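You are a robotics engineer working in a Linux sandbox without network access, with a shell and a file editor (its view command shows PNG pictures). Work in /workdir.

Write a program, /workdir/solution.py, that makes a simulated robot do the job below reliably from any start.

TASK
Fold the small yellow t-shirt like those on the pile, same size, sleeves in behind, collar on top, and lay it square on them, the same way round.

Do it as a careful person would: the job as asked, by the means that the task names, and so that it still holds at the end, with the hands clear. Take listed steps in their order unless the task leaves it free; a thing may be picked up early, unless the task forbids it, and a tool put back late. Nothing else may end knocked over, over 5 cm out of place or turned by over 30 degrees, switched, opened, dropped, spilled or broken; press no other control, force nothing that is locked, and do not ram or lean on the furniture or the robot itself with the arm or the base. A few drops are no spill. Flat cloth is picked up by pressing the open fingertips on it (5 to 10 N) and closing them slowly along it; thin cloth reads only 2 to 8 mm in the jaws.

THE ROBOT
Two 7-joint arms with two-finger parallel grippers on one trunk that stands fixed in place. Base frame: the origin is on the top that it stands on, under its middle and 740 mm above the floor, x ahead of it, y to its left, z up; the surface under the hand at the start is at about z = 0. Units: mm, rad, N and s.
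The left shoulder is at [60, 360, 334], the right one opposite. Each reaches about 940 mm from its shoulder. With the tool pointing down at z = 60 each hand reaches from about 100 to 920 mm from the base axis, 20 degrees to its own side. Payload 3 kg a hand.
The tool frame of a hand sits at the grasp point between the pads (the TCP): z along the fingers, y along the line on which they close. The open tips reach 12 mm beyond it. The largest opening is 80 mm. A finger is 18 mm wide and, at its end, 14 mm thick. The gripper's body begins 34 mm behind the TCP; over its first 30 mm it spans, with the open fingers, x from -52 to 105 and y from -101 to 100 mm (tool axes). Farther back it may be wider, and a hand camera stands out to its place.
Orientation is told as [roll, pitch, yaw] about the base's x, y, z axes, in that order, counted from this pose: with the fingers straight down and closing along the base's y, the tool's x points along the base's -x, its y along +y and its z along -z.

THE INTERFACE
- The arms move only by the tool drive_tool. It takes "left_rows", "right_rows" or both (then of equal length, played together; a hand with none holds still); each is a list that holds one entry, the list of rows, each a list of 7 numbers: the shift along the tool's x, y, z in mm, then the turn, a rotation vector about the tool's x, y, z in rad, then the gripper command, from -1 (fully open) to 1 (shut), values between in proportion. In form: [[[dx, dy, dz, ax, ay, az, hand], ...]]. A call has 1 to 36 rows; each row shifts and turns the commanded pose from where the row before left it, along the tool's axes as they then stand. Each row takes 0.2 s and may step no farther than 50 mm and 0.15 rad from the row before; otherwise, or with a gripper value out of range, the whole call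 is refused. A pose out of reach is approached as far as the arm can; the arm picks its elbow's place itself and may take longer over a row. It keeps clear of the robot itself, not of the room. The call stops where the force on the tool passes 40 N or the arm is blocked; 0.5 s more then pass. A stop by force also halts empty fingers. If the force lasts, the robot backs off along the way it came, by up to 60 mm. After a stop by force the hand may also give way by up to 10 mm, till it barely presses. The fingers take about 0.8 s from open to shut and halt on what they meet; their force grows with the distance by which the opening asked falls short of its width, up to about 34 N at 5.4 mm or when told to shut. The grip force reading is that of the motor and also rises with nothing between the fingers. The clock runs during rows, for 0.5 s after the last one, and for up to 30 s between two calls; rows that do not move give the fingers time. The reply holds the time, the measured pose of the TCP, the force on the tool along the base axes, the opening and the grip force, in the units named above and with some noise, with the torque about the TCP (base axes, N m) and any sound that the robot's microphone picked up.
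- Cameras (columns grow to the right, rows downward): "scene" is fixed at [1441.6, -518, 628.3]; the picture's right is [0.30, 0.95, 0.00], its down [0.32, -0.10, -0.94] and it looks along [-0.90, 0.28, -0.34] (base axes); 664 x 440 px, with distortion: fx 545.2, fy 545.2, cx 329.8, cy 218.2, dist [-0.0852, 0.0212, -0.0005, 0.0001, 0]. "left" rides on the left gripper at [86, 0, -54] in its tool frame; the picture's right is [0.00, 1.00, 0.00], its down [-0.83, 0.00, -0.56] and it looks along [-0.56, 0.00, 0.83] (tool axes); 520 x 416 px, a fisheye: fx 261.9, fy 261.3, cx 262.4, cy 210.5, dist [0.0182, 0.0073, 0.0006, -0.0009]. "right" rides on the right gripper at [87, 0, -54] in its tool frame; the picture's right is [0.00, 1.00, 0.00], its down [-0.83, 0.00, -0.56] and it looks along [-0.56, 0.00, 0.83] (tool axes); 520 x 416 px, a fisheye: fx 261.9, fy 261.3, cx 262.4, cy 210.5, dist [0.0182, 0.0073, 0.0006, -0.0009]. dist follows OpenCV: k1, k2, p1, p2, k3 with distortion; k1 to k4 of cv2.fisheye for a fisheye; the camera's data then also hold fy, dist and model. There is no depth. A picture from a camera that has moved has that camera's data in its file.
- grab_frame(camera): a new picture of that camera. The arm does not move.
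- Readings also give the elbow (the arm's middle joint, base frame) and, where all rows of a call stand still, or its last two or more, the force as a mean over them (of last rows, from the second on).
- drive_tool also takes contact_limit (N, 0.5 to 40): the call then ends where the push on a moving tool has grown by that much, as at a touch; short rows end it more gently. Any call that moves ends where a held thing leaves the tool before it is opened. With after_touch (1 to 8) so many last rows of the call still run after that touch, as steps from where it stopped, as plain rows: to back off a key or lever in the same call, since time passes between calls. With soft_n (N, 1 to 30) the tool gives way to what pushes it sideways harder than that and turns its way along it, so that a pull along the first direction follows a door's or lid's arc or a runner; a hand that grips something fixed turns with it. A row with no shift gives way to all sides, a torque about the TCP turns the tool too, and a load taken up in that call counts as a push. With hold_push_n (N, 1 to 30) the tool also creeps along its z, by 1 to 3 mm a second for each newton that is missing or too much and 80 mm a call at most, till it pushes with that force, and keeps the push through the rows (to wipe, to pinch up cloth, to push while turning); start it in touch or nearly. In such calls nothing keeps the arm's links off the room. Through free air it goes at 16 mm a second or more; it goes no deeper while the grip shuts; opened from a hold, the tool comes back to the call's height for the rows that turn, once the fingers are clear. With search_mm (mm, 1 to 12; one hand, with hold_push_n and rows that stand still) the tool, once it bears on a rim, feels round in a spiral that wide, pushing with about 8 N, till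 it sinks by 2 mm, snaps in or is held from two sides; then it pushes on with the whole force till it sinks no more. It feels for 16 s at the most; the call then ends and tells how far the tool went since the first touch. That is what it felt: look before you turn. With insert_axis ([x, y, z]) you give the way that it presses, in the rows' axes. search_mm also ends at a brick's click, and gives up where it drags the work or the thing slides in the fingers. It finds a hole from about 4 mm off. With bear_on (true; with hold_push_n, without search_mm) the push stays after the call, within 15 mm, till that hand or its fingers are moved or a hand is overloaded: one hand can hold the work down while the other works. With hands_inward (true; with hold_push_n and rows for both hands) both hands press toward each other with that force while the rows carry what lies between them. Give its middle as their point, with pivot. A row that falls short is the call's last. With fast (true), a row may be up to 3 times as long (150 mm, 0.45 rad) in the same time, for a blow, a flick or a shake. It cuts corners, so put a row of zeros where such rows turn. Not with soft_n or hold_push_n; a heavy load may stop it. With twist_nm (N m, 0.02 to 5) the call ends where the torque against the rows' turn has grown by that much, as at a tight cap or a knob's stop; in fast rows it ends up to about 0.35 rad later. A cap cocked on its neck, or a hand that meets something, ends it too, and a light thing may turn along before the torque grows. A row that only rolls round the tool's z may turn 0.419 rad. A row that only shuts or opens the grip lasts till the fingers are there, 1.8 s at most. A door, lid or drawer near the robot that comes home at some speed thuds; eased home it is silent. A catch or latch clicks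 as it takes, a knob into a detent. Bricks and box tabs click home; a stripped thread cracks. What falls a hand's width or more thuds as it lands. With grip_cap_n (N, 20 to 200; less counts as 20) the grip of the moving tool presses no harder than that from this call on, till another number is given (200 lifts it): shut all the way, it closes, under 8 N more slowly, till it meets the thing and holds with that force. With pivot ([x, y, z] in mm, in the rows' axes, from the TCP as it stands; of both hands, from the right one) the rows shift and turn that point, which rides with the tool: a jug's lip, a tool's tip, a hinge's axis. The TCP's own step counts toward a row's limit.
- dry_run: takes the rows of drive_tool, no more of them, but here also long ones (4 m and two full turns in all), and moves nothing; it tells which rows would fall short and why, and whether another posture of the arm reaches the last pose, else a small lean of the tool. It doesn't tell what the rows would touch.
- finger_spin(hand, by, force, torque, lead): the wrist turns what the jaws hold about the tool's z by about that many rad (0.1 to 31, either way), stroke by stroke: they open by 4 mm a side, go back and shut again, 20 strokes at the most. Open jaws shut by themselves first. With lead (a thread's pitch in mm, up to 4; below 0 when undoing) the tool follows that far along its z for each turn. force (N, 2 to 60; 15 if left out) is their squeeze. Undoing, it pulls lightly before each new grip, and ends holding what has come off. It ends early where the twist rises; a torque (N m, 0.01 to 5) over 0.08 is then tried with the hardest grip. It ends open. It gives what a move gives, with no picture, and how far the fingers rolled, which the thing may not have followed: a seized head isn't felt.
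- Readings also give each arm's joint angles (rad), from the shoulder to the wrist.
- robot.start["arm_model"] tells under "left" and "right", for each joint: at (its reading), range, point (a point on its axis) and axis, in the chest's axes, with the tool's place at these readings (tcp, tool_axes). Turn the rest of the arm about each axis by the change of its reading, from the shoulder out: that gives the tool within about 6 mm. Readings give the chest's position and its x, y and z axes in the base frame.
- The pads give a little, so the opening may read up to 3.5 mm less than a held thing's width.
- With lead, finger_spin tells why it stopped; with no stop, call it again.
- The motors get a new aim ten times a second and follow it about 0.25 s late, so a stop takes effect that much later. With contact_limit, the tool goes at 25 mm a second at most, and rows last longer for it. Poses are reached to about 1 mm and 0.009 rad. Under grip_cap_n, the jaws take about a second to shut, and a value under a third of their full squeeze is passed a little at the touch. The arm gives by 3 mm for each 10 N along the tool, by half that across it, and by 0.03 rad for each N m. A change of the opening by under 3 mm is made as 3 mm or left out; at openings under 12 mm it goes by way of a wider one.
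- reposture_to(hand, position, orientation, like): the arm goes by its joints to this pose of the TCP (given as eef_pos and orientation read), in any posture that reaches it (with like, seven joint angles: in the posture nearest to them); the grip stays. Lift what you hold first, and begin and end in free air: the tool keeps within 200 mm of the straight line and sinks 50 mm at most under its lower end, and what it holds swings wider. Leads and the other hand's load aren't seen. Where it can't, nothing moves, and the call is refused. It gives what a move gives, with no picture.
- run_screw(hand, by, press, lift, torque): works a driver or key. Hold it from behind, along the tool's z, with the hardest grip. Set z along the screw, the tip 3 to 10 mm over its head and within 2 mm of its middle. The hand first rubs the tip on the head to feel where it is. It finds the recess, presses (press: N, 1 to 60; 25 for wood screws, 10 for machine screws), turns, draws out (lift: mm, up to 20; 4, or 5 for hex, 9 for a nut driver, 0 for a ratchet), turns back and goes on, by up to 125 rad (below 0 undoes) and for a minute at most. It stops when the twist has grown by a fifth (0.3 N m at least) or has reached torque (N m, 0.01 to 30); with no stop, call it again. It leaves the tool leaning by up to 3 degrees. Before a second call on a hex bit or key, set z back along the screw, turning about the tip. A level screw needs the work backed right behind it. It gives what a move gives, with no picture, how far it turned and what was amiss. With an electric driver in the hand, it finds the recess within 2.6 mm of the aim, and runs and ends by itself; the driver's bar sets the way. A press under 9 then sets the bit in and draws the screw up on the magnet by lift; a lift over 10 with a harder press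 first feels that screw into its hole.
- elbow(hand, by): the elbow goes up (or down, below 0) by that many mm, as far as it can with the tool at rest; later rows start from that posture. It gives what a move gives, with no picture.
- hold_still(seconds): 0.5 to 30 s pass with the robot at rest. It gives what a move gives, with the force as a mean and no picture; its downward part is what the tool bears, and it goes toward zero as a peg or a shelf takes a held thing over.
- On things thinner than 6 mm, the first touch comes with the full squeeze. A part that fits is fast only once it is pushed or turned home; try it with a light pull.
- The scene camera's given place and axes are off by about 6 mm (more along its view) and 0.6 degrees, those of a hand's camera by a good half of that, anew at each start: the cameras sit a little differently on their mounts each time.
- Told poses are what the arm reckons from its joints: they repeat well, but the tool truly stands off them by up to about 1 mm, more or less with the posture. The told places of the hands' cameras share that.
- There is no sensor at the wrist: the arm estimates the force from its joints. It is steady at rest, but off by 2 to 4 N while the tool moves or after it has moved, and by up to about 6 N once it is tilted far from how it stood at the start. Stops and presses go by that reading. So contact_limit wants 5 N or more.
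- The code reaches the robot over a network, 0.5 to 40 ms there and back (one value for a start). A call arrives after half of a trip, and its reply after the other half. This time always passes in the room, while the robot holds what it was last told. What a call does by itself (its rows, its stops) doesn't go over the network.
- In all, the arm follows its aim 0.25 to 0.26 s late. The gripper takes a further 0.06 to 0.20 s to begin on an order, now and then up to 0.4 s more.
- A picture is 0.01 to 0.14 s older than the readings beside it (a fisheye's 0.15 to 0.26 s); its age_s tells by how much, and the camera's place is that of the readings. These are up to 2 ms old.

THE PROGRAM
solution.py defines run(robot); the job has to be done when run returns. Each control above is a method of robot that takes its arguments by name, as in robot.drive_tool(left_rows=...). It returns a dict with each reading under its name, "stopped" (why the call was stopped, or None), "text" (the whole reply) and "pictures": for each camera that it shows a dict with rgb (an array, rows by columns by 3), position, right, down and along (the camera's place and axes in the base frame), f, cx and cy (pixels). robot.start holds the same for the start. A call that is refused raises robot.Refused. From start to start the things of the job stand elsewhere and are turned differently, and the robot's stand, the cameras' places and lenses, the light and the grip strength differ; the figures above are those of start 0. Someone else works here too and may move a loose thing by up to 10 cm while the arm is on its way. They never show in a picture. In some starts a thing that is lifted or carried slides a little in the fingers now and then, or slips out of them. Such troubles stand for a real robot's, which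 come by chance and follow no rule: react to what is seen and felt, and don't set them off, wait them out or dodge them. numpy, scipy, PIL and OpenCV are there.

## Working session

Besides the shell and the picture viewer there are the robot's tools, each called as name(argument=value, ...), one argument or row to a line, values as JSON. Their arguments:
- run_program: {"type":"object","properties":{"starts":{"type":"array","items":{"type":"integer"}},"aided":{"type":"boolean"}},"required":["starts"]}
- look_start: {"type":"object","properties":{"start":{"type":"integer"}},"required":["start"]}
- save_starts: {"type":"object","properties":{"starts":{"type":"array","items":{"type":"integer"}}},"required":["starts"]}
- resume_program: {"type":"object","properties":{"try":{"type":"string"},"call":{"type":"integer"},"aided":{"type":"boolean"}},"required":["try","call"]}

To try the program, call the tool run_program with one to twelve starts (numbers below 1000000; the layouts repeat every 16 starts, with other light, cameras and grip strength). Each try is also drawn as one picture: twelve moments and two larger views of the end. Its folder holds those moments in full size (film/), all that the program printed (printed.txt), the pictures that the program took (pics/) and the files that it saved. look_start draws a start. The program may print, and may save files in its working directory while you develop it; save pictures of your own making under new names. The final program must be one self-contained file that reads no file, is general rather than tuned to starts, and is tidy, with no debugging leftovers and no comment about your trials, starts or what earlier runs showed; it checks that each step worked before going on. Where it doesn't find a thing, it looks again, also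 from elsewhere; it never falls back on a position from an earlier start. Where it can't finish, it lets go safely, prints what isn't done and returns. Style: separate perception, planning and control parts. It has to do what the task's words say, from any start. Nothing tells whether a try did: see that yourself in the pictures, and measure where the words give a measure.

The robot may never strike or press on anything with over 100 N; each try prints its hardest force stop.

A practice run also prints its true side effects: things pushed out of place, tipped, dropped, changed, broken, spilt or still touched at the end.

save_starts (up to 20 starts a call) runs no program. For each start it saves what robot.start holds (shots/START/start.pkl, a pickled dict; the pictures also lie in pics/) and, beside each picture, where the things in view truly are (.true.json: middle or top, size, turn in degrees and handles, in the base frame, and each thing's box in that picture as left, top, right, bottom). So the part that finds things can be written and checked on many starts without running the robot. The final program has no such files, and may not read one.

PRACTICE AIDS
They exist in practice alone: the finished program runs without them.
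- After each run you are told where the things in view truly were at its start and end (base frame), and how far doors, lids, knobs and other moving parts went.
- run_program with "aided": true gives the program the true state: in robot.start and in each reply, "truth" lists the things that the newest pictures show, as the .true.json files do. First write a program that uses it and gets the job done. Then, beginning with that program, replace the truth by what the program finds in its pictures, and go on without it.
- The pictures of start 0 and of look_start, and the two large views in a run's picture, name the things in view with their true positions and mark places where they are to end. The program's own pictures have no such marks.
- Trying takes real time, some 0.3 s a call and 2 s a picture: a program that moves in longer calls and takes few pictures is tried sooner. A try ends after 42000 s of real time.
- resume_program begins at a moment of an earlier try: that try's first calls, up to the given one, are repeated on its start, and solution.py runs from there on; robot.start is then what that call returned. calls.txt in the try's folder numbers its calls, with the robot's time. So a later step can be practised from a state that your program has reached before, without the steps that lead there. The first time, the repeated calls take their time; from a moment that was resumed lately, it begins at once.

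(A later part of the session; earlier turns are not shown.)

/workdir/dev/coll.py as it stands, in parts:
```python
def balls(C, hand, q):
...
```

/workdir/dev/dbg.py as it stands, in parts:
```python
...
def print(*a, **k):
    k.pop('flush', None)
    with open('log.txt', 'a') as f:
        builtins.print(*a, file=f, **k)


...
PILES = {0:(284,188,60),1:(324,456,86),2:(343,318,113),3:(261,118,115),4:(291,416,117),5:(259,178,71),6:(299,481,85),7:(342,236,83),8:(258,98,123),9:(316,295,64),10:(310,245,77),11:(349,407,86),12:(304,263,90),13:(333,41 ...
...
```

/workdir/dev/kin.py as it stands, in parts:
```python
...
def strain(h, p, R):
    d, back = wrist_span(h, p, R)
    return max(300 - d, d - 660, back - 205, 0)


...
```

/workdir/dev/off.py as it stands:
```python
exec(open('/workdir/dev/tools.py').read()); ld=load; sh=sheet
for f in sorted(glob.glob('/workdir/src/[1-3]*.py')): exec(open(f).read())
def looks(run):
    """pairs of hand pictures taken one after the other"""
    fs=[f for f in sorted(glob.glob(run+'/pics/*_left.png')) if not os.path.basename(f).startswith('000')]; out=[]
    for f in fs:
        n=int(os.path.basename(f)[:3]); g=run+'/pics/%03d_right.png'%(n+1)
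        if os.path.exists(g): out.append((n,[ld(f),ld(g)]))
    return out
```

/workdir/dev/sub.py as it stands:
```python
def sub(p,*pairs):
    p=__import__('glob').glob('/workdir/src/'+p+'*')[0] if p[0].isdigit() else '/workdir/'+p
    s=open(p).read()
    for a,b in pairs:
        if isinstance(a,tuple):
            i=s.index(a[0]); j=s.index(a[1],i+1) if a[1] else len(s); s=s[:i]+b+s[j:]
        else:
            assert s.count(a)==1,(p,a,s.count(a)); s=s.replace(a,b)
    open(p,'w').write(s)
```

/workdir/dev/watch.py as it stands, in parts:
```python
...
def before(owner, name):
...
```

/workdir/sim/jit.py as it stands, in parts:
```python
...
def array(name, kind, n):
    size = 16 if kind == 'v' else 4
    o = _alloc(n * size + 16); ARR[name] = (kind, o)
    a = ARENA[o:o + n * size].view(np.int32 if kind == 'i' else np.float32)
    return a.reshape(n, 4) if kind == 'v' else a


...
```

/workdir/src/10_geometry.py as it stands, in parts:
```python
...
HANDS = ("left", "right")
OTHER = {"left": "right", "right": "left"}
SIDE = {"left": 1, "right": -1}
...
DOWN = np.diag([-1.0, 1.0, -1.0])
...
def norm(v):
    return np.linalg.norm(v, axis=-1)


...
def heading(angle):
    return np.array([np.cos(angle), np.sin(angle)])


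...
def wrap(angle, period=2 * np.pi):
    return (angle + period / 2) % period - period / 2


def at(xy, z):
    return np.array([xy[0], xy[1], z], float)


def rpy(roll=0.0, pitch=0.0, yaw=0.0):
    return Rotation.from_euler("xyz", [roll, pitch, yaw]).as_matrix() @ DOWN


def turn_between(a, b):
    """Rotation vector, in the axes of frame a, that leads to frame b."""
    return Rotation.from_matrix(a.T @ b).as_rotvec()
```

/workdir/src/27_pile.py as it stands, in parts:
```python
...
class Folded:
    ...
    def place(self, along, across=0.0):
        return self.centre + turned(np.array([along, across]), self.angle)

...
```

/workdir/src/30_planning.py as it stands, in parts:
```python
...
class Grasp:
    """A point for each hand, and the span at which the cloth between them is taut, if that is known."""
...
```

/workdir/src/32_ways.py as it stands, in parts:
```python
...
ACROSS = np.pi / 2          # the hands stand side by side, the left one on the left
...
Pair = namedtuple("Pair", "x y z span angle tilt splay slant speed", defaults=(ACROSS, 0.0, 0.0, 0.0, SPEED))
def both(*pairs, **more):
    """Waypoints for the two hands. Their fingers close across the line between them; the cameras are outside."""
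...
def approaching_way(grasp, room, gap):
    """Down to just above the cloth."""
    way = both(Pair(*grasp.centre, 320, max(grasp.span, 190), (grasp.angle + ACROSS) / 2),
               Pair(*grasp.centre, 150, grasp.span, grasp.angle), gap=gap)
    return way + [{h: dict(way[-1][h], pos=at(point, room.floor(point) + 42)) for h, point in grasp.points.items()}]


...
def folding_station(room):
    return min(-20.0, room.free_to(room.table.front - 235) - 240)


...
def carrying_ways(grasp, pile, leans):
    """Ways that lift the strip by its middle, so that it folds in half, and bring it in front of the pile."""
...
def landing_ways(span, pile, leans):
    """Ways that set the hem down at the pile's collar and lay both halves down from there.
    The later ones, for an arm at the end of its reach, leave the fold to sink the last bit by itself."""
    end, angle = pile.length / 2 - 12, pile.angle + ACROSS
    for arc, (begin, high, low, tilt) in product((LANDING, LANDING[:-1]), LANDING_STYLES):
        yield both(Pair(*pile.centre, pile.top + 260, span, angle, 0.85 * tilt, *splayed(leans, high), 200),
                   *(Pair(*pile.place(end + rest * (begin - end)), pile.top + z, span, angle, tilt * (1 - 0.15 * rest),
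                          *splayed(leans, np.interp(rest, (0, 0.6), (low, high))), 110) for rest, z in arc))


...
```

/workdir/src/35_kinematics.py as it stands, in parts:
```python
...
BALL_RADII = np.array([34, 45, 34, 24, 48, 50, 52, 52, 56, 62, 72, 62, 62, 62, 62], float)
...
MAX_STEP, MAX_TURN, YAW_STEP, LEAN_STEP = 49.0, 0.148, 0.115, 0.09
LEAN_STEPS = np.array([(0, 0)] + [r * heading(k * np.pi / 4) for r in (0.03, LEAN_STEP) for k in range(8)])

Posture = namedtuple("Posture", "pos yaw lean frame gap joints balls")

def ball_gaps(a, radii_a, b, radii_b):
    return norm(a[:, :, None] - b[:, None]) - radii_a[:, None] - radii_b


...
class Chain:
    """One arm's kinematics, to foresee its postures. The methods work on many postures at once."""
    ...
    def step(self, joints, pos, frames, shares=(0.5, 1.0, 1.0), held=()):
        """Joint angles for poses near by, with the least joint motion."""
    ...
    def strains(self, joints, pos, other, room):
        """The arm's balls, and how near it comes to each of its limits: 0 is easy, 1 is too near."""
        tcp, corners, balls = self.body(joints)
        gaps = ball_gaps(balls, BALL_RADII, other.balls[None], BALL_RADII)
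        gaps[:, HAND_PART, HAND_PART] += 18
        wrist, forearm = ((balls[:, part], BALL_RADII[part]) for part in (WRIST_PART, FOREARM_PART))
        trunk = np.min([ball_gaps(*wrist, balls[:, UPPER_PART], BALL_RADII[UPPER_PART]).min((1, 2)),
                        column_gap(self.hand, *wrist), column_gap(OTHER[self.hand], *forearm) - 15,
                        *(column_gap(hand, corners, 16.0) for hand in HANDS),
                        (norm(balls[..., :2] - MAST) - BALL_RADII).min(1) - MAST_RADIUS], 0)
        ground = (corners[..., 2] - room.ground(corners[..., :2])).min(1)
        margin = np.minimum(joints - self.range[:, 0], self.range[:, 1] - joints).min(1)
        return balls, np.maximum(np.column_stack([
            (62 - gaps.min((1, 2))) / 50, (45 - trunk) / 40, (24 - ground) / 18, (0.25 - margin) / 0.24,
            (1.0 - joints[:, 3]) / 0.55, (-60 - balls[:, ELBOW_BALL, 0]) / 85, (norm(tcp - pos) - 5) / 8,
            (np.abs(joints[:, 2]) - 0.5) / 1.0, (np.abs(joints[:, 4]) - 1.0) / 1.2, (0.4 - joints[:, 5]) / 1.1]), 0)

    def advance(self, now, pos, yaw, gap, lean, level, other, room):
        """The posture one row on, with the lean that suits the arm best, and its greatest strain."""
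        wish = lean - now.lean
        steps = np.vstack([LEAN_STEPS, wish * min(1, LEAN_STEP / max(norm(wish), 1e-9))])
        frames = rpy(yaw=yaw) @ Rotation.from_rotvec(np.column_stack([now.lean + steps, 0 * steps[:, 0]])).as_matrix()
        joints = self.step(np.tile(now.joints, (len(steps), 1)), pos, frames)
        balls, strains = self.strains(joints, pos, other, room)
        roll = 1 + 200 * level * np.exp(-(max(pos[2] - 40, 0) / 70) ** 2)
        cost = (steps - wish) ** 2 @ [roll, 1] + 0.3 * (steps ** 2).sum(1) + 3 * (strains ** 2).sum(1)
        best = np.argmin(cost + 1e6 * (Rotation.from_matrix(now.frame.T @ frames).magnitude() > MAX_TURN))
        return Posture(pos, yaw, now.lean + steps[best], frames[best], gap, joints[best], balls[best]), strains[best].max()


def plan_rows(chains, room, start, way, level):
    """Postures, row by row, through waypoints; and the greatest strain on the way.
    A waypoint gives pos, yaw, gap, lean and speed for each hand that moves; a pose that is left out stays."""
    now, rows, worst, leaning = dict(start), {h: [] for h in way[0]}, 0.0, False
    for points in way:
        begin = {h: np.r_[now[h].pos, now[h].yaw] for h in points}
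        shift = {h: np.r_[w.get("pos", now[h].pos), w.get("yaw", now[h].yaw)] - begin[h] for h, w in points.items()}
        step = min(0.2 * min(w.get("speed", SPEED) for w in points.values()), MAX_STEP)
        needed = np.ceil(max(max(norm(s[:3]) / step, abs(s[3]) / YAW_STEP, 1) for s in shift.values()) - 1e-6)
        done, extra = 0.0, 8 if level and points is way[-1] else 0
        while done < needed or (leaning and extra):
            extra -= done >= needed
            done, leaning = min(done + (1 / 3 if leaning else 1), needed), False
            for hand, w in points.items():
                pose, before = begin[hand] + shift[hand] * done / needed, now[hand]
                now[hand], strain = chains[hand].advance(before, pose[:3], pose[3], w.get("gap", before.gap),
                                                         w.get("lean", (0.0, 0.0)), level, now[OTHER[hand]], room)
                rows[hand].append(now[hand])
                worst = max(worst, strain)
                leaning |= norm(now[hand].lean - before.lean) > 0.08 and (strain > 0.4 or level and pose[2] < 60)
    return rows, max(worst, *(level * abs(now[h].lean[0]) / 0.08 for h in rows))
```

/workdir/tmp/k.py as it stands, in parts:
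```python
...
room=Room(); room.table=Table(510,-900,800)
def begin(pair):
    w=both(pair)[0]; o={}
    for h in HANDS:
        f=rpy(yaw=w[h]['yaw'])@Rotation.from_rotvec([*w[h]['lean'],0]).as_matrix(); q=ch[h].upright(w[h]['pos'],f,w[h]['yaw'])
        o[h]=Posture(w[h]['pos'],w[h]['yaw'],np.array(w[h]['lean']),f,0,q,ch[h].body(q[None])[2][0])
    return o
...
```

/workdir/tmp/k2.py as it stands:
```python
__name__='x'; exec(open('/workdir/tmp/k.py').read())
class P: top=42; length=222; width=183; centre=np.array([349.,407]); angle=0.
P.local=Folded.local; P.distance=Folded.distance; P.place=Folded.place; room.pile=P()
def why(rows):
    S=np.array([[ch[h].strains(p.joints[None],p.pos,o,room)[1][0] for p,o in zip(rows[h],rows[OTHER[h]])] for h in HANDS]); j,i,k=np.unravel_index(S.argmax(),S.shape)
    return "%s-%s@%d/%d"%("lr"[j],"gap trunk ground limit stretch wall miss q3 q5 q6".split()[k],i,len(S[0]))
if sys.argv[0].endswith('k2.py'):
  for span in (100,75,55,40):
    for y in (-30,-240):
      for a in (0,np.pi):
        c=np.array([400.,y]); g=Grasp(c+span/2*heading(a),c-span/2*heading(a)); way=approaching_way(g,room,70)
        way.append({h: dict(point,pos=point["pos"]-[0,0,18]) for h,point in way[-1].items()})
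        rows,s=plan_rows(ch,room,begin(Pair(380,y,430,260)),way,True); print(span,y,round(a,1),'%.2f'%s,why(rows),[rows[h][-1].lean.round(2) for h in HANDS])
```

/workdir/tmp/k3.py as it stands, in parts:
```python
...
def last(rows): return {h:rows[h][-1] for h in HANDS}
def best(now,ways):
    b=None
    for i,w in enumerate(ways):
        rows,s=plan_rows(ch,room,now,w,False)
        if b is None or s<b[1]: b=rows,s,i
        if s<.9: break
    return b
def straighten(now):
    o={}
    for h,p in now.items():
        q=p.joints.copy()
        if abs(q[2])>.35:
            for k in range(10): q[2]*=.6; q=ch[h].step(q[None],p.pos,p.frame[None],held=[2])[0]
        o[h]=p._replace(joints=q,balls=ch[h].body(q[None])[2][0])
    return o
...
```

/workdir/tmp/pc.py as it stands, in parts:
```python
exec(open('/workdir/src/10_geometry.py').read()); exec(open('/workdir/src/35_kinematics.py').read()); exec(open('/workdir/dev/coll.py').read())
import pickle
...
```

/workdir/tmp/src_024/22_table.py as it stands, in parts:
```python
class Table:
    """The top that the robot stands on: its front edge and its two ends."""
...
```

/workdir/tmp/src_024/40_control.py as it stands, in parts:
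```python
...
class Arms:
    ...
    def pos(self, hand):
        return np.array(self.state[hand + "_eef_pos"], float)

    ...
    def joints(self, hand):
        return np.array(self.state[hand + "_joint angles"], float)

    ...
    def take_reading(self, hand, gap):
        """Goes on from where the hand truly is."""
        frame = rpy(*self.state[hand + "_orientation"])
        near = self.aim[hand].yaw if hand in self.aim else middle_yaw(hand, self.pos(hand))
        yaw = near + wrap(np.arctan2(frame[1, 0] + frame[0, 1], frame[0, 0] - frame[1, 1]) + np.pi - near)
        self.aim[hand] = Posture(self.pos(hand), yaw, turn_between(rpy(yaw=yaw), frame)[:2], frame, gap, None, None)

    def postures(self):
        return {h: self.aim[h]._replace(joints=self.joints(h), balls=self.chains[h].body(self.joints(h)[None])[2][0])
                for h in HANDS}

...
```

```bash
cd /workdir && cat > tmp/k7.py <<'E'
exec(open('/workdir/tmp/k3.py').read())
import re
for d in sorted(glob.glob('/workdir/runs/%s*'%sys.argv[1])):
    k=int(d.split('start')[1]); c=PILES[k%16]; lg=open(d+'/log.txt').read().split('  U span')[-1]
    m=re.search(r'nip.*l: \[(\S+), (\S+), .*r: \[(\S+), (\S+), ',lg); pl,pr=np.array(m.groups(),float).reshape(2,2)
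    p=room.pile; p.centre=np.array(c[:2],float); p.angle=np.radians(c[2]-90); room.table=Table(466 if k%16 in(6,15) else 512,-900,800)
    g=Grasp(pl,pr); way=approaching_way(g,room,56)
    rows,s=plan_rows(ch,room,begin(Pair(380,g.centre[1],430,260)),way,True); now=last(rows); l0=np.array([-now[h].lean[1] for h in HANDS])
    r,s,i=best(now,carrying_ways(g,p,l0)); now=straighten(last(r)); a=np.array([now[h].lean for h in HANDS])
    r,s,i=best(now,landing_ways(g.span,p,l0)); z=np.array([q.pos[2] for q in r['left']])
    o=''
    for zz in (42+220,42+140,42+70,0):
        j=np.argmin(abs(z-zz)); o+=' | %s t%s'%(np.round([-r[h][j].lean[1] for h in HANDS]-l0,1),np.round([SIDE[h]*r[h][j].lean[0] for h in HANDS],1))
    print(k,l0.round(1),'st',i,' '.join(o.split()),re.search(r'turn (\S+ from.*)',lg).group(1),re.search(r'N \[.*?\]',lg).group(0))
E
python3 tmp/k7.py 034
```

```text
32 [0.3 0.6] st 0 | [ 0.4 -0.2] t[0.7 0.6] | [ 0.4 -0.3] t[0.6 0.4] | [ 0.2 -0.3] t[0.7 0.4] | [ 0.2 -0.3] t[0.6 0.4] 1.2 from [-109. -111.] to [114.  84.] N [-96, 9]
33 [0.2 0.7] st 0 | [ 0.3 -0. ] t[0.7 0.9] | [ 0.4 -0.1] t[0.6 0.6] | [ 0.2 -0.1] t[0.7 0.6] | [ 0.2 -0. ] t[0.7 0.4] 4.5 from [-108. -114.] to [116.  78.] N [-90, -22]
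34 [0.2 0.7] st 0 | [0.1 0.1] t[0.9 0.6] | [0.3 0.1] t[0.8 0.7] | [ 0.2 -0. ] t[0.7 0.7] | [ 0.2 -0.1] t[0.7 0.3] 1.2 from [-121.  -98.] to [117.  96.] N [-95, 2]
35 [0.3 0.5] st 0 | [-0.5 0.3] t[1. 0.6] | [-0.3 0.4] t[1.1 0.7] | [0.1 0.2] t[0.9 0.7] | [0.1 0.2] t[0.7 0.6] -3.9 from [-108. -104.] to [112. 120.] N [-93, -3]
36 [0.8 0.2] st 0 | [0.4 0.5] t[0.9 0.8] | [0.4 0.4] t[0.6 0.6] | [-0. 0.4] t[0.7 0.3] | [-0.3 0.5] t[ 0.7 -0.1] 3.9 from [-108.  -92.] to [116. 100.] N [-89, -7]
38 [0.1 0.7] st 0 | [ 0.4 -0.3] t[0.6 1.1] | [ 0.4 -0.1] t[0.6 0.8] | [ 0.3 -0.1] t[0.7 0.5] | [ 0.2 -0. ] t[0.7 0.3] -2.0 from [-100.  -99.] to [124.  96.] N [-81, -6]
40 [0.7 0.1] st 0 | [-0.8 0.6] t[1.1 0.5] | [-0.7 0.5] t[1.2 0.4] | [-0.5 0.3] t[0.9 0.2] | [-0.3 0.2] t[0.7 0.1] -1.7 from [-117. -103.] to [111. 117.] N [-108, -9]
44 [0.2 0.8] st 0 | [ 0.3 -0.2] t[0.9 0.5] | [ 0.4 -0.2] t[0.7 0.6] | [ 0.2 -0.2] t[0.7 0.6] | [ 0.2 -0.3] t[0.7 0.5] 6.0 from [-105. -110.] to [117.  73.] N [-89, -21]
45 [0.2 0.8] st 0 | [ 0.4 -0.5] t[0.6 0.9] | [ 0.4 -0.3] t[0.6 0.6] | [ 0.2 -0.3] t[0.7 0.5] | [ 0.2 -0.4] t[0.7 0.5] 6.5 from [-119. -111.] to [118.  76.] N [-87, 4]
46 [0.3 0.7] st 0 | [ 0.4 -0.1] t[0.9 0.4] | [ 0.3 -0.2] t[0.7 0.6] | [ 0.2 -0.3] t[0.7 0.5] | [ 0.2 -0.3] t[0.7 0.4] 5.0 from [-118. -108.] to [110.  92.] N [-100, 0]
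47 [0.1 0.7] st 6 | [0.3 0.3] t[0.7 1.2] | [0.3 0.4] t[0.6 0.6] | [0.2 0.4] t[0.7 0.2] | [0.2 0.4] t[0.7 0.1] 5.9 from [-124. -104.] to [93. 83.] N [-116, -13]
9 [0.2 0.8] st 0 | [ 0.2 -0.4] t[0.7 0.9] | [ 0.4 -0.4] t[0.6 0.6] | [ 0.2 -0.4] t[0.7 0.4] | [ 0.2 -0.4] t[0.7 0.4] -23.8 from [-100. -114.] to [95. 76.] N [-87, 0]
```

```bash
cd /workdir && cat tmp/k.py | head -20; cat > tmp/k8.py <<'E'
exec(open('/workdir/tmp/k3.py').read())
import re,inspect,textwrap
src=open('/workdir/src/35_kinematics.py').read(); a=src.index('    def advance'); b=src.index('def plan_rows')
exec(textwrap.dedent(src[a:b]).replace('[roll, 1]','[roll, WL]')); Chain.advance=advance
W0,W1,W2=map(float,sys.argv[1:4])
def one(k,a,span=84):
    global WL
    c=PILES[k]; front=466 if k in(6,15) else 512
    p=room.pile; p.centre=np.array(c[:2],float); p.angle=np.radians(c[2]-90); room.table=Table(front,-900,800)
    class S: edge=np.array([p.place(u,v) for u in np.linspace(-111,111,20) for v in (-92,92)])
    p.shape=S; m=np.array([front-119.,folding_station(room)])
    g=Grasp(m+span/2*heading(a),m-span/2*heading(a)); way=approaching_way(g,room,56); WL=W0
    rows,s0=plan_rows(ch,room,begin(Pair(380,g.centre[1],430,260)),way,True); now=last(rows); l0=np.array([-now[h].lean[1] for h in HANDS]); WL=W1
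    r,s1,i=best(now,carrying_ways(g,p,l0)); now=straighten(last(r)); WL=W2
    r,s,i=best(now,landing_ways(g.span,p,l0)); z=np.array([q.pos[2] for q in r['left']]); j=np.argmin(abs(z-242))
    return ' '.join(('%s %.1f %.1f st%d %s %.1f %s'%(l0.round(1),s0,s1,i,np.round([-r[h][j].lean[1] for h in HANDS]-l0,1),s,why(r))).split())
for k in PILES: print(k,*['%-60s'%one(k,a) for a in (np.pi,0)])
E
python3 tmp/k8.py 1 1 8
```

```text
exec(open('/workdir/dev/off.py').read())
import pickle
st=pickle.load(open('/workdir/shots/0/start.pkl','rb'))
ch={h:Chain(h,st['arm_model'][h],np.array([0,0,334.])) for h in HANDS}
room=Room(); room.table=Table(510,-900,800)
def begin(pair):
    w=both(pair)[0]; o={}
    for h in HANDS:
        f=rpy(yaw=w[h]['yaw'])@Rotation.from_rotvec([*w[h]['lean'],0]).as_matrix(); q=ch[h].upright(w[h]['pos'],f,w[h]['yaw'])
        o[h]=Posture(w[h]['pos'],w[h]['yaw'],np.array(w[h]['lean']),f,0,q,ch[h].body(q[None])[2][0])
    return o
if __name__=='__main__':
  for span in (180,250,350):
    for y in (0,-100,-180,-260,-340):
        out=[]
        for low,tilt in ((24,0),(30,.3),(45,.3),(55,.6),(30,-.3)):
            best=None
            for back in (250,220,200,185,170,150,130):
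                way=both(Pair(565,y,290,span),Pair(back+155,y,120,span,tilt=tilt/2),Pair(back+50,y,low+30,span,tilt=tilt,speed=150),Pair(back,y,low,span,tilt=tilt,speed=150))
                rows,s=plan_rows(ch,room,begin(Pair(425,y,400,span)),way,False)
0 [0.3 0.6] 0.1 0.1 st0 [ 0.4 -0. ] 0.5 r-q5@9/28              [0.8 0.1] 0.5 0.6 st0 [0.4 0.3] 0.2 l-gap@9/25              
1 [0.2 0.8] 0.4 0.4 st0 [0.4 0.2] 0.6 r-trunk@8/32             [0.8 0.2] 0.5 0.6 st0 [0.3 0.4] 0.5 l-gap@9/27              
2 [0.2 0.8] 0.5 0.4 st0 [0.3 0.3] 0.7 l-wall@3/27              [0.8 0.1] 0.5 0.3 st0 [0.3 0.4] 0.5 l-trunk@10/27           
3 [0.3 0.6] 0.1 0.1 st0 [0.3 0.3] 0.6 l-ground@27/34           [0.8 0. ] 0.8 0.5 st0 [0.4 0.4] 0.7 l-ground@26/40          
4 [0.2 0.8] 0.4 0.9 st0 [0.4 0.3] 0.5 l-wall@3/29              [0.8 0.2] 0.5 0.6 st0 [0.4 0.4] 0.5 l-trunk@9/26            
5 [0.3 0.6] 0.1 0.1 st0 [ 0.4 -0. ] 0.5 r-q5@23/32             [0.8 0.1] 0.5 0.4 st0 [0.3 0.3] 0.5 l-trunk@8/28            
6 [0.1 0.8] 0.6 0.4 st0 [0.3 0.1] 0.6 r-trunk@7/37             [0.8 0.1] 0.6 0.5 st0 [0.4 0.4] 0.5 r-trunk@6/25            
7 [0.3 0.7] 0.2 0.4 st0 [0.4 0.2] 0.6 r-q5@13/28               [0.8 0.2] 0.6 0.2 st0 [0.4 0.3] 0.0 r-q5@14/25              
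8 [0.3 0.6] 0.2 0.1 st0 [0.3 0.4] 0.9 l-ground@27/40           [0.7 0.1] 0.7 0.5 st1 [0.3 0.4] 0.8 l-limit@6/41            
9 [0.2 0.8] 0.2 0.4 st0 [0.4 0. ] 0.8 r-q5@15/38               [0.8 0.2] 0.5 0.3 st0 [0.3 0.2] 0.6 l-gap@8/28              
10 [0.3 0.7] 0.2 0.4 st0 [0.4 0. ] 0.7 r-q5@17/33               [0.8 0.2] 0.6 0.2 st0 [0.4 0.3] 0.2 l-trunk@9/25            
11 [0.2 0.8] 0.4 0.4 st0 [0.4 0.1] 0.5 r-q5@13/29               [0.8 0.2] 0.5 0.4 st0 [0.4 0.4] 0.3 l-gap@9/25              
12 [0.2 0.8] 0.4 0.4 st0 [0.3 0.2] 0.6 l-trunk@8/29             [0.8 0.2] 0.7 0.2 st0 [0.3 0.3] 0.5 l-trunk@8/28            
13 [0.2 0.8] 0.4 0.4 st0 [0.4 0. ] 0.7 r-q5@20/37               [0.8 0.2] 0.5 0.4 st0 [0.4 0.3] 0.4 r-trunk@10/27           
14 [0.3 0.7] 0.2 0.4 st0 [0.4 0.2] 0.5 r-q5@14/27               [0.8 0.1] 0.4 0.3 st0 [0.4 0.3] 0.4 l-trunk@9/26            
15 [0.1 0.8] 0.6 0.5 st6 [0.3 0.3] 0.8 r-stretch@27/28          [0.8 0.1] 0.6 0.9 st9 [-0.2 0.7] 0.9 r-trunk@10/28          
```

```bash
cd /workdir && cat > tmp/k9.py <<'E'
exec(open('/workdir/tmp/k8.py').read().split('for k in PILES: print')[0])
_b=best; N=[0]
def best(now,ways):
    r=_b(now,ways); N[0]+=1
    for i in list(range(0,len(r[0]['left']),4))+[-1] if N[0]%2==0 else ():
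        o=''
        for h in HANDS:
            p=r[0][h][i]; S=ch[h].strains(p.joints[None],p.pos,r[0][OTHER[h]][i],room)[1][0]
            o+=' | %s %s %s %s%.1f'%(p.pos.round().astype(int) if h=='left' else '',p.lean.round(1),p.joints.round(1),"gap trunk ground limit stretch wall miss q3 q5 q6".split()[S.argmax()],S.max())
        print(' '.join(o.split()))
    return r
for k,a in eval(sys.argv[4]): print(one(k,a*np.pi))
E
python3 tmp/k9.py 1 1 8 "[(3,1),(8,0),(9,1)]"
```

```text
| [356 156 302] [ 0.5 -0.7] [ 0.6 -0.6 -0.3 2.8 0.8 1. -1.3] limit0.1 | [-0.5 -0.9] [ 0.7 0.3 -0.1 2. 1. 1.5 -1.8] gap0.0
| [256 156 302] [ 0.8 -0.4] [ 0.6 -0.7 -0.3 2.9 0.7 1.3 -1.1] limit0.4 | [-0.6 -0.9] [ 0.8 0.1 -0. 2.2 1.1 1.4 -1.8] q50.0
| [217 144 291] [ 1.2 -0.4] [ 0.7 -0.5 -0.4 2.9 0.8 1.5 -1.2] limit0.5 | [-0.6 -0.9] [ 0.8 0. -0. 2.3 1.1 1.4 -1.8] q50.1
| [185 129 278] [ 1.5 -0.4] [ 0.8 -0.2 -0.5 2.9 1. 1.7 -1.4] limit0.4 | [-0.6 -0.9] [ 0.8 -0. -0. 2.4 1.1 1.4 -1.8] q50.1
| [155 115 250] [ 1.8 -0.6] [ 0.8 0.2 -0.5 2.8 1.1 2.1 -1.8] limit0.2 | [-0.7 -0.9] [ 0.8 -0. 0. 2.5 1.1 1.4 -1.8] q50.1
| [196 134 195] [ 1.5 -0.6] [ 0.8 0.2 -0.6 2.8 1.1 1.8 -1.8] limit0.1 | [-0.7 -0.9] [ 0.8 0.2 -0. 2.4 1.1 1.4 -1.9] q50.1
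| [244 156 147] [ 1.1 -0.6] [ 0.8 0.1 -0.6 2.8 1.1 1.4 -1.9] ground0.4 | [-0.7 -0.8] [ 0.8 0.4 -0. 2.2 1. 1.3 -1.9] q50.0
| [273 170 121] [ 0.8 -0.4] [ 0.9 -0. -0.6 2.8 1. 1.1 -1.7] ground0.3 | [-0.6 -0.7] [ 0.9 0.4 -0. 2.1 1. 1.2 -1.9] gap0.1
| [321 192 83] [ 0.8 -0.5] [ 0.8 0.2 -0.6 2.7 1.1 1.2 -1.9] gap0.2 | [-0.4 -0.6] [ 0.9 0.5 -0.1 2. 0.9 1. -1.8] gap0.2
| [333 198 74] [ 0.7 -0.5] [ 0.8 0.2 -0.6 2.7 1.2 1.1 -1.9] gap0.2 | [-0.3 -0.6] [ 0.9 0.6 -0.1 2. 0.9 0.9 -1.9] gap0.2
[0.3 0.6] 0.1 0.1 st0 [0.3 0.3] 0.6 l-ground@27/34
| [348 133 302] [ 0.5 -0.7] [ 0.3 -0.6 0.1 2.9 1.2 1. -1.4] limit0.4 | [-0.6 -0.5] [ 0.7 0.3 0. 1.8 0.5 1.6 -1.5] gap0.0
| [273 133 302] [ 0.9 -0.6] [ 0.3 -0.7 -0. 3. 1.1 1.3 -1.3] limit0.7 | [-0.6 -0.5] [ 0.8 0.2 0. 2. 0.6 1.5 -1.5] gap0.0
| [231 130 299] [ 1.2 -0.6] [ 0.4 -0.6 -0.1 3. 1.1 1.5 -1.3] limit0.7 | [-0.6 -0.5] [ 0.8 0.1 0.1 2.1 0.6 1.5 -1.5] gap0.0
| [213 119 289] [ 1.5 -0.6] [ 0.4 -0.3 -0.2 2.9 1.2 1.8 -1.5] limit0.6 | [-0.6 -0.5] [ 0.8 0. 0.1 2.2 0.6 1.4 -1.5] gap0.0
| [195 107 278] [ 1.8 -0.8] [ 0.5 0.1 -0.2 2.9 1.3 2. -1.8] limit0.5 | [-0.6 -0.5] [ 0.8 -0. 0.1 2.3 0.6 1.4 -1.5] gap0.0
| [177 96 244] [ 1.9 -1. ] [ 0.5 0.4 -0.2 2.8 1.3 2.2 -2.2] q50.3 | [-0.6 -0.5] [ 0.8 -0. 0.1 2.4 0.6 1.3 -1.6] gap0.0
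| [218 122 180] [ 1.5 -1. ] [ 0.5 0.4 -0.3 2.8 1.3 1.9 -2.2] ground0.6 | [-0.6 -0.5] [ 0.8 0.2 0.1 2.2 0.6 1.3 -1.6] gap0.0
| [242 137 152] [ 1.3 -0.8] [ 0.5 0.2 -0.4 2.9 1.3 1.6 -2.1] ground0.7 | [-0.7 -0.4] [ 0.8 0.4 0.1 2.1 0.6 1.3 -1.6] gap0.0
| [258 148 134] [ 1. -0.6] [ 0.6 0. -0.4 2.9 1.3 1.2 -1.9] ground0.6 | [-0.7 -0.4] [ 0.8 0.5 0.1 2. 0.5 1.3 -1.6] gap0.0
| [274 158 117] [ 0.9 -0.5] [ 0.6 0. -0.3 2.9 1.2 1.1 -1.8] limit0.3 | [-0.5 -0.4] [ 0.8 0.4 0.1 2.1 0.5 1.1 -1.6] gap0.0
| [318 187 74] [ 0.8 -0.5] [ 0.6 0.2 -0.4 2.8 1.3 1. -1.9] ground0.3 | [-0.3 -0.4] [ 0.8 0.6 0.1 2. 0.6 0.8 -1.7] gap0.2
| [318 187 74] [ 0.8 -0.5] [ 0.6 0.2 -0.4 2.8 1.3 1. -1.9] ground0.3 | [-0.3 -0.4] [ 0.8 0.6 0.1 2. 0.6 0.8 -1.7] gap0.2
[0.7 0.1] 0.7 0.5 st1 [0.3 0.4] 0.8 l-limit@6/41
| [447 333 302] [ 0.7 -0.7] [-0.1 0.2 -0. 2. 0.2 2. -2.1] gap0.0 | [-0.3 -0.8] [ 1.2 0.3 -0.1 1.9 1.3 0.3 -1.2] q50.3
| [319 340 295] [ 0.6 -0.6] [-0.1 -0.3 -0. 2.5 0.2 1.8 -2.1] gap0.0 | [-0.3 -0.8] [ 1.3 0.2 -0. 2.1 1.3 0.1 -1. ] q60.3
| [277 361 278] [ 0.7 -0.6] [-0.1 -0.4 -0. 2.6 0.1 1.7 -2.2] gap0.2 | [-0.6 -0.8] [ 1.2 0.3 0.1 2. 1.7 0.4 -1.4] q50.6
| [256 371 269] [ 0.6 -0.6] [-0.1 -0.4 -0.1 2.7 0.1 1.7 -2.2] gap0.1 | [-1. -0.8] [ 1.1 0.3 0.1 2. 1.9 0.8 -1.4] q50.7
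| [240 379 262] [ 0.6 -0.6] [-0.1 -0.5 -0.1 2.7 0.1 1.7 -2.2] gap0.2 | [-1.2 -0.8] [ 1.1 0.4 0.1 2.1 2. 1. -1.6] q50.8
| [260 369 229] [ 0.6 -0.6] [-0.1 -0.3 -0.1 2.7 0.1 1.6 -2.2] gap0.0 | [-1. -0.8] [ 1.1 0.4 0.1 2. 1.9 0.8 -1.6] q50.8
| [283 358 200] [ 0.6 -0.6] [-0.1 -0.2 -0. 2.7 0.1 1.5 -2.2] gap0.0 | [-0.7 -0.7] [ 1.2 0.4 0. 2. 1.8 0.5 -1.5] q50.7
| [301 349 180] [ 0.6 -0.6] [-0.1 -0.1 -0. 2.6 0.2 1.4 -2.2] gap0.0 | [-0.4 -0.6] [ 1.3 0.4 0. 2. 1.6 0.3 -1.3] q50.5
| [359 321 125] [ 0.7 -0.4] [ 0. 0.2 0. 2.5 0.1 1.3 -2.1] gap0.0 | [-0.3 -0.5] [ 1.3 0.5 -0.1 2. 1.3 0.3 -1.1] q50.2
| [412 295 83] [ 0.7 -0.4] [ 0.1 0.4 0.1 2.3 0.1 1.3 -2. ] gap0.0 | [-0.3 -0.4] [ 1.2 0.6 -0.1 1.9 1.3 0.4 -1.1] q50.2
| [423 289 74] [ 0.7 -0.4] [ 0.1 0.4 0.1 2.2 0.1 1.3 -2. ] gap0.0 | [-0.3 -0.4] [ 1.2 0.7 -0.1 1.9 1.3 0.4 -1.2] q50.2
[0.2 0.8] 0.2 0.4 st0 [0.4 0. ] 0.8 r-q5@15/38
```

```bash
cd /workdir && cp -r src tmp/src_034 && python3 - <<'E'
exec(open('dev/sub.py').read())
sub('10',('def turn_between','''def leaning(yaw, lean):
    """Tool axes: turned about the vertical, tilted about the tool's x, then leant about the line of its fingers."""
    return rpy(yaw=yaw) @ Rotation.from_euler("XY", lean).as_matrix()


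def turn_between'''))
sub('35',(('    def advance','        joints = self.step(np.tile'),'''    def advance(self, now, pos, yaw, point, level, other, room):
        """The posture one row on towards a waypoint, with the lean that suits the arm best, and its greatest strain."""
        wish, care = point.get("lean", (0.0, 0.0)) - now.lean, point.get("care", 0.0)
        steps = np.vstack([LEAN_STEPS, wish * min(1, LEAN_STEP / max(norm(wish), 1e-9))])
        frames = leaning(yaw, now.lean + steps)
'''),
('''        cost = (steps - wish) ** 2 @ [roll, 1] + 0.3''','''        cost = (steps - wish) ** 2 @ [roll + TW * care, 1 + 7 * care] + 0.3'''),
('''        return Posture(pos, yaw, now.lean + steps[best], frames[best], gap, joints[best], balls[best]), strains[best].max()
''','''        return (Posture(pos, yaw, now.lean + steps[best], frames[best], point.get("gap", now.gap), joints[best], balls[best]),
                strains[best].max())


def cloth_offset(posture, point):
    """How far beside the TCP the cloth hangs from tilted fingers."""
    return point.get("care", 0.0) * CLOTH_LEVER * np.sin(posture.lean[0]) * at(heading(posture.yaw - np.pi / 2), 0)
'''),
('''np.r_[now[h].pos, now[h].yaw] for h in points}''','''np.r_[now[h].pos + cloth_offset(now[h], w), now[h].yaw] for h, w in points.items()}'''),
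('''advance(before, pose[:3], pose[3], w.get("gap", before.gap),
                                                         w.get("lean", (0.0, 0.0)), level, now[OTHER[hand]], room)''','''advance(before, pose[:3] - cloth_offset(before, w), pose[3], w,
                                                         level, now[OTHER[hand]], room)'''),
('a pose that is left out stays."""','''a pose that is left out stays.
    Where it asks for care, the hand keeps close to that lean and pos is where the held cloth is to hang."""'''),
('Posture = named','CLOTH_LEVER = 15.0\n\nPosture = named'),('range(8)])\n\nCLOTH','range(8)])\nCLOTH'))
s=open('src/35_kinematics.py').read(); i=s.index('def plan_rows'); s=s[:i]+s[i:].replace('leaning','lagging'); open('src/35_kinematics.py','w').write(s)
sub('40',(('        yaw = near + wrap','    def postures'),'''        yaw, tilt, lean = Rotation.from_matrix(DOWN @ frame).as_euler("ZXY")
        self.aim[hand] = Posture(self.pos(hand), near + wrap(-yaw - near), np.array([tilt, lean]), frame, gap, None, None)

'''))
sub('32',('for rest, z in arc))','for rest, z in arc), care=True)'))
sub('tmp/k.py',("rpy(yaw=w[h]['yaw'])@Rotation.from_rotvec([*w[h]['lean'],0]).as_matrix()","leaning(w[h]['yaw'],w[h]['lean'])"))
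E
cat > tmp/k8.py <<'E'
exec(open('/workdir/tmp/k3.py').read())
exec(sys.argv[1])
def one(k,a,span=84):
    c=PILES[k]; front=466 if k in(6,15) else 512
    p=room.pile; p.centre=np.array(c[:2],float); p.angle=np.radians(c[2]-90); room.table=Table(front,-900,800)
    class S: edge=np.array([p.place(u,v) for u in np.linspace(-111,111,20) for v in (-92,92)])
    p.shape=S; m=np.array([front-119.,folding_station(room)])
    g=Grasp(m+span/2*heading(a),m-span/2*heading(a)); way=approaching_way(g,room,56)
    rows,s0=plan_rows(ch,room,begin(Pair(380,g.centre[1],430,260)),way,True); now=last(rows); l0=np.array([-now[h].lean[1] for h in HANDS])
    r,s1,i=best(now,carrying_ways(g,p,l0)); now=straighten(last(r))
    r,s,i=best(now,landing_ways(g.span,p,l0)); z=np.array([q.pos[2] for q in r['left']]); j=np.argmin(abs(z-242))
    f=lambda v:','.join('%d'%round(10*x) for x in v)
    return ' '.join(('%s s%s st%d tw %s tilt %s end %s %s'%(f(l0),f((s0,s1,s)),i,f([-r[h][j].lean[1] for h in HANDS]-l0),f([SIDE[h]*r[h][j].lean[0] for h in HANDS]),f([SIDE[h]*r[h][-1].lean[0] for h in HANDS]),why(r))).split())
for k in PILES: print(k,*['%-58s'%one(k,a) for a in (np.pi,0)])
E
python3 - <<'E'
exec(open('/workdir/dev/off.py').read())
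f=leaning(2.5,(.7,-.9)); print(Rotation.from_matrix(DOWN@f).as_euler("ZXY"), leaning(2.5,(.7,0))[:,2], np.sin(.7)*heading(2.5-np.pi/2))
E
python3 tmp/k8.py TW=2
```

```text
[-2.5  0.7 -0.9] [ 0.38554634  0.51611089 -0.76484219] [0.38554634 0.51611089]
0 3,6 s1,1,5 st0 tw 3,-1 tilt 7,5 end 7,4 r-q5@20/27         8,1 s6,6,2 st0 tw 3,3 tilt 7,5 end 6,6 l-gap@9/25         
1 2,7 s4,4,6 st0 tw 4,1 tilt 6,9 end 7,4 r-trunk@8/30        8,2 s5,5,4 st0 tw 3,3 tilt 6,8 end 7,3 r-trunk@9/26       
2 2,8 s5,4,4 st0 tw 3,2 tilt 10,6 end 7,4 l-limit@9/25       8,1 s5,3,5 st0 tw 0,4 tilt 11,6 end 7,3 l-limit@11/29     
3 3,6 s1,1,6 st0 tw -1,3 tilt 12,6 end 7,6 l-limit@11/33     8,1 s5,6,9 st0 tw -4,4 tilt 14,6 end 7,5 l-limit@15/39    
4 2,7 s4,4,5 st0 tw 3,2 tilt 11,7 end 7,0 r-stretch@25/29    8,2 s5,5,6 st0 tw 2,4 tilt 11,8 end 7,-1 l-trunk@10/28    
5 3,6 s1,1,5 st0 tw 2,0 tilt 10,5 end 7,4 r-q5@9/28          8,1 s10,6,4 st0 tw 1,3 tilt 11,5 end 7,5 l-limit@8/26     
6 1,8 s6,4,6 st0 tw 3,0 tilt 6,10 end 7,4 r-trunk@8/31       8,1 s6,7,6 st0 tw 3,3 tilt 6,10 end 7,3 r-trunk@9/26      
7 3,7 s2,4,5 st0 tw 3,0 tilt 7,6 end 7,6 r-q5@13/25          8,2 s8,3,3 st0 tw 3,3 tilt 8,6 end 7,7 l-limit@9/25       
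8 3,6 s2,1,7 st0 tw -3,3 tilt 9,6 end 7,6 l-limit@12/34      7,1 s7,5,9 st1 tw -4,4 tilt 12,6 end 8,5 l-limit@15/36    
9 2,8 s2,4,7 st0 tw 3,-1 tilt 6,8 end 7,5 r-q5@12/33         8,2 s5,3,5 st0 tw 3,2 tilt 6,8 end 7,7 l-gap@8/27         
10 3,7 s2,4,6 st0 tw 4,0 tilt 8,5 end 7,5 r-q5@17/28          8,2 s6,2,4 st0 tw 3,3 tilt 9,6 end 7,6 l-trunk@9/26       
11 2,7 s4,5,4 st0 tw 4,1 tilt 6,7 end 7,5 r-q5@17/27          8,2 s5,4,2 st0 tw 4,3 tilt 6,7 end 7,5 l-gap@9/25         
12 2,8 s4,4,6 st0 tw 3,1 tilt 10,6 end 7,6 r-q5@15/27         8,2 s7,3,6 st0 tw 1,3 tilt 11,6 end 7,7 l-trunk@9/26      
13 2,7 s4,5,6 st0 tw 4,-1 tilt 6,9 end 7,6 r-trunk@9/30       8,2 s5,4,4 st0 tw 3,3 tilt 6,8 end 7,7 l-gap@9/26         
14 3,7 s2,4,5 st0 tw 3,1 tilt 9,6 end 7,6 r-q5@14/25          8,2 s7,3,4 st0 tw 2,3 tilt 10,6 end 7,6 l-limit@9/26      
15 1,8 s6,9,8 st6 tw 3,0 tilt 6,9 end 7,2 r-stretch@23/24     8,1 s6,8,9 st6 tw 3,6 tilt 6,9 end 7,3 r-stretch@26/27    
```

```bash
cd /workdir && cat > tmp/k10.py <<'E'
exec(open('/workdir/tmp/k3.py').read())
TW=0
room.pile.centre=np.array([300.,500])
for a in (np.pi,0):
  for y in (-20,-120,-240):
    o=''
    for slant in ((0,.15,.3) if a else (0,-.15)):
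        c=np.array([393.,y]); g=Grasp(c+42*heading(a),c-42*heading(a))
        way = both(Pair(*g.centre, 320, 190, (g.angle + ACROSS) / 2),Pair(*g.centre, 150, g.span, g.angle,slant=slant), gap=56)
        way+=both(Pair(*g.centre, 100, g.span, g.angle,slant=slant),Pair(*g.centre, 24, g.span, g.angle,slant=slant), gap=56,care=True)
        rows,s=plan_rows(ch,room,begin(Pair(380,y,430,260)),way,True); l=last(rows)
        G=ball_gaps(l['left'].balls[None],BALL_RADII,l['right'].balls[None],BALL_RADII)[0]
        o+=' | %s %.2f %s gap %d %s'%(np.round([-l[h].lean[1] for h in HANDS],2),s,why(rows),G.min(),[int(v) for v in np.unravel_index(G.argmin(),G.shape)])
    print('PQ'[a==0],y,o)
E
python3 tmp/k10.py
```

```text
P -20  | [0.15 0.7 ] 0.71 l-gap@19/21 gap 31 [5, 8] | [0.16 0.63] 0.78 l-gap@19/21 gap 28 [5, 8] | [0.15 0.62] 0.82 l-gap@19/22 gap 24 [5, 8]
P -120  | [0.27 0.56] 0.37 l-gap@16/20 gap 43 [5, 8] | [0.26 0.57] 0.44 l-gap@19/21 gap 40 [6, 7] | [0.28 0.59] 0.49 l-gap@18/22 gap 45 [6, 7]
P -240  | [0.33 0.46] 0.40 l-gap@16/22 gap 45 [1, 1] | [0.36 0.43] 0.23 l-gap@17/21 gap 46 [1, 1] | [0.4  0.41] 0.48 l-ground@19/21 gap 47 [6, 7]
Q -20  | [0.69 0.18] 0.73 r-limit@19/20 gap 37 [8, 5] | [0.67 0.18] 0.68 l-gap@21/23 gap 33 [8, 5]
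Q -120  | [0.69 0.11] 0.55 l-gap@20/22 gap 34 [8, 5] | [0.65 0.15] 0.68 l-gap@23/24 gap 31 [7, 6]
Q -240  | [0.66 0.1 ] 0.96 r-limit@21/28 gap 42 [7, 5] | [0.6  0.16] 1.01 r-limit@22/28 gap 38 [7, 5]
```

```bash
cd /workdir && python3 - <<'E'
exec(open('dev/sub.py').read())
sub('35',('(np.abs(joints[:, 4]) - 1.0) / 1.2','(np.abs(joints[:, 4]) - Q5[0]) / Q5[1]'))
E
python3 tmp/k8.py "TW=1;Q5=(1.7,1.0)" | cut -c1-58 > tmp/o1; python3 tmp/k8.py "TW=1;Q5=(1.7,1.0);SPLAY=.5" | cut -c1-120 > tmp/o2; paste tmp/o1 tmp/o2 | sed 's/  */ /g'
```

```text
0 3,6 s1,1,3 st0 tw 4,0 tilt 7,6 end 6,5 r-q5@15/25 	0 3,6 s1,2,5 st0 tw 5,1 tilt 7,7 end 7,7 r-q5@15/25 8,1 s6,5,3 st0 tw 5,5 tilt 7,7 end 6,6 l-trunk@9/25 
1 2,7 s4,4,5 st0 tw 4,2 tilt 6,9 end 7,4 r-trunk@8/28 	1 2,7 s4,5,5 st0 tw 5,3 tilt 6,10 end 7,5 r-trunk@8/28 8,2 s5,4,5 st0 tw 5,4 tilt 6,10 end 7,3 l-gap@9/26 
2 2,8 s3,4,4 st0 tw 2,4 tilt 10,6 end 7,4 l-limit@9/26 	2 2,8 s3,4,6 st0 tw 4,5 tilt 11,6 end 7,4 l-wall@3/28 8,2 s4,3,7 st0 tw 1,5 tilt 12,6 end 7,3 l-ground@23/31 
3 3,6 s1,1,6 st0 tw -1,4 tilt 14,6 end 7,6 l-limit@2/34 	3 3,6 s1,2,8 st0 tw 0,5 tilt 15,6 end 7,7 l-ground@28/38 8,1 s5,9,9 st0 tw -2,5 tilt 18,6 end 7,6 l-limit@15/45 
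4 2,7 s4,4,5 st0 tw 3,4 tilt 10,7 end 7,0 l-trunk@9/29 	4 2,7 s4,4,6 st0 tw 4,5 tilt 11,6 end 7,0 l-trunk@11/30 8,2 s5,4,6 st0 tw 2,5 tilt 12,9 end 6,0 l-trunk@6/28 
5 3,6 s1,1,4 st0 tw 3,1 tilt 10,6 end 7,6 l-trunk@9/25 	5 3,6 s1,3,4 st0 tw 4,2 tilt 10,7 end 7,5 r-q5@14/25 8,1 s10,5,6 st0 tw 2,5 tilt 11,6 end 7,5 l-ground@22/29 
6 1,8 s6,4,7 st0 tw 3,0 tilt 6,10 end 7,4 r-trunk@11/28 	6 1,8 s6,5,8 st0 tw 5,1 tilt 6,10 end 7,5 r-trunk@11/28 8,1 s6,5,5 st0 tw 5,4 tilt 6,10 end 7,2 l-gap@9/26 
7 3,7 s2,4,2 st0 tw 4,2 tilt 7,6 end 7,5 r-q5@13/25 	7 3,7 s2,5,3 st0 tw 5,3 tilt 8,7 end 7,6 r-q5@11/25 8,2 s8,4,4 st0 tw 4,5 tilt 9,6 end 7,7 l-limit@9/25 
8 3,6 s2,1,6 st0 tw -2,4 tilt 13,6 end 7,6 l-limit@13/35 	8 3,6 s2,3,7 st0 tw -1,5 tilt 15,6 end 7,6 l-limit@15/38 7,1 s7,9,8 st3 tw -5,4 tilt 11,3 end 6,3 l-limit@12/39 
9 2,8 s2,4,4 st0 tw 3,0 tilt 6,10 end 7,6 l-gap@10/27 	9 2,8 s2,5,5 st0 tw 5,1 tilt 6,10 end 7,6 r-q5@12/32 8,2 s5,3,5 st0 tw 5,4 tilt 6,11 end 7,7 l-gap@10/27 
10 3,7 s2,4,3 st0 tw 3,1 tilt 8,7 end 7,5 r-q5@14/25 	10 3,7 s2,5,4 st0 tw 5,2 tilt 8,7 end 7,6 r-q5@14/25 8,2 s6,4,5 st0 tw 4,5 tilt 10,7 end 7,7 l-trunk@9/26 
11 2,7 s4,4,3 st0 tw 3,2 tilt 6,7 end 7,5 l-gap@9/25 	11 2,7 s4,4,3 st0 tw 5,3 tilt 6,7 end 7,6 l-gap@9/25 8,2 s5,4,4 st0 tw 5,5 tilt 6,8 end 7,5 l-gap@9/25 
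12 2,8 s4,4,4 st0 tw 3,2 tilt 10,7 end 7,5 l-trunk@9/26 	12 2,8 s4,4,4 st0 tw 4,3 tilt 10,7 end 7,6 l-trunk@8/27 8,2 s7,2,4 st0 tw 2,5 tilt 11,6 end 7,7 l-ground@21/28 
13 2,7 s4,5,5 st0 tw 3,0 tilt 6,10 end 7,7 r-trunk@9/26 	13 2,7 s4,5,7 st0 tw 5,0 tilt 6,9 end 7,7 r-trunk@11/29 8,2 s5,4,5 st0 tw 5,4 tilt 6,9 end 7,7 l-gap@9/27 
14 3,7 s2,4,2 st0 tw 3,2 tilt 9,7 end 7,5 l-limit@9/25 	14 3,7 s2,5,3 st0 tw 5,3 tilt 9,7 end 7,6 r-q5@12/25 8,2 s7,4,4 st0 tw 3,5 tilt 11,6 end 6,6 l-limit@8/27 
15 1,8 s6,6,7 st7 tw 4,-1 tilt 4,9 end 4,1 r-trunk@12/27 	15 1,8 s6,4,8 st6 tw 5,0 tilt 6,9 end 7,2 r-stretch@25/26 8,1 s6,6,8 st6 tw 5,6 tilt 7,10 end 7,4 r-stretch@27/28 
```

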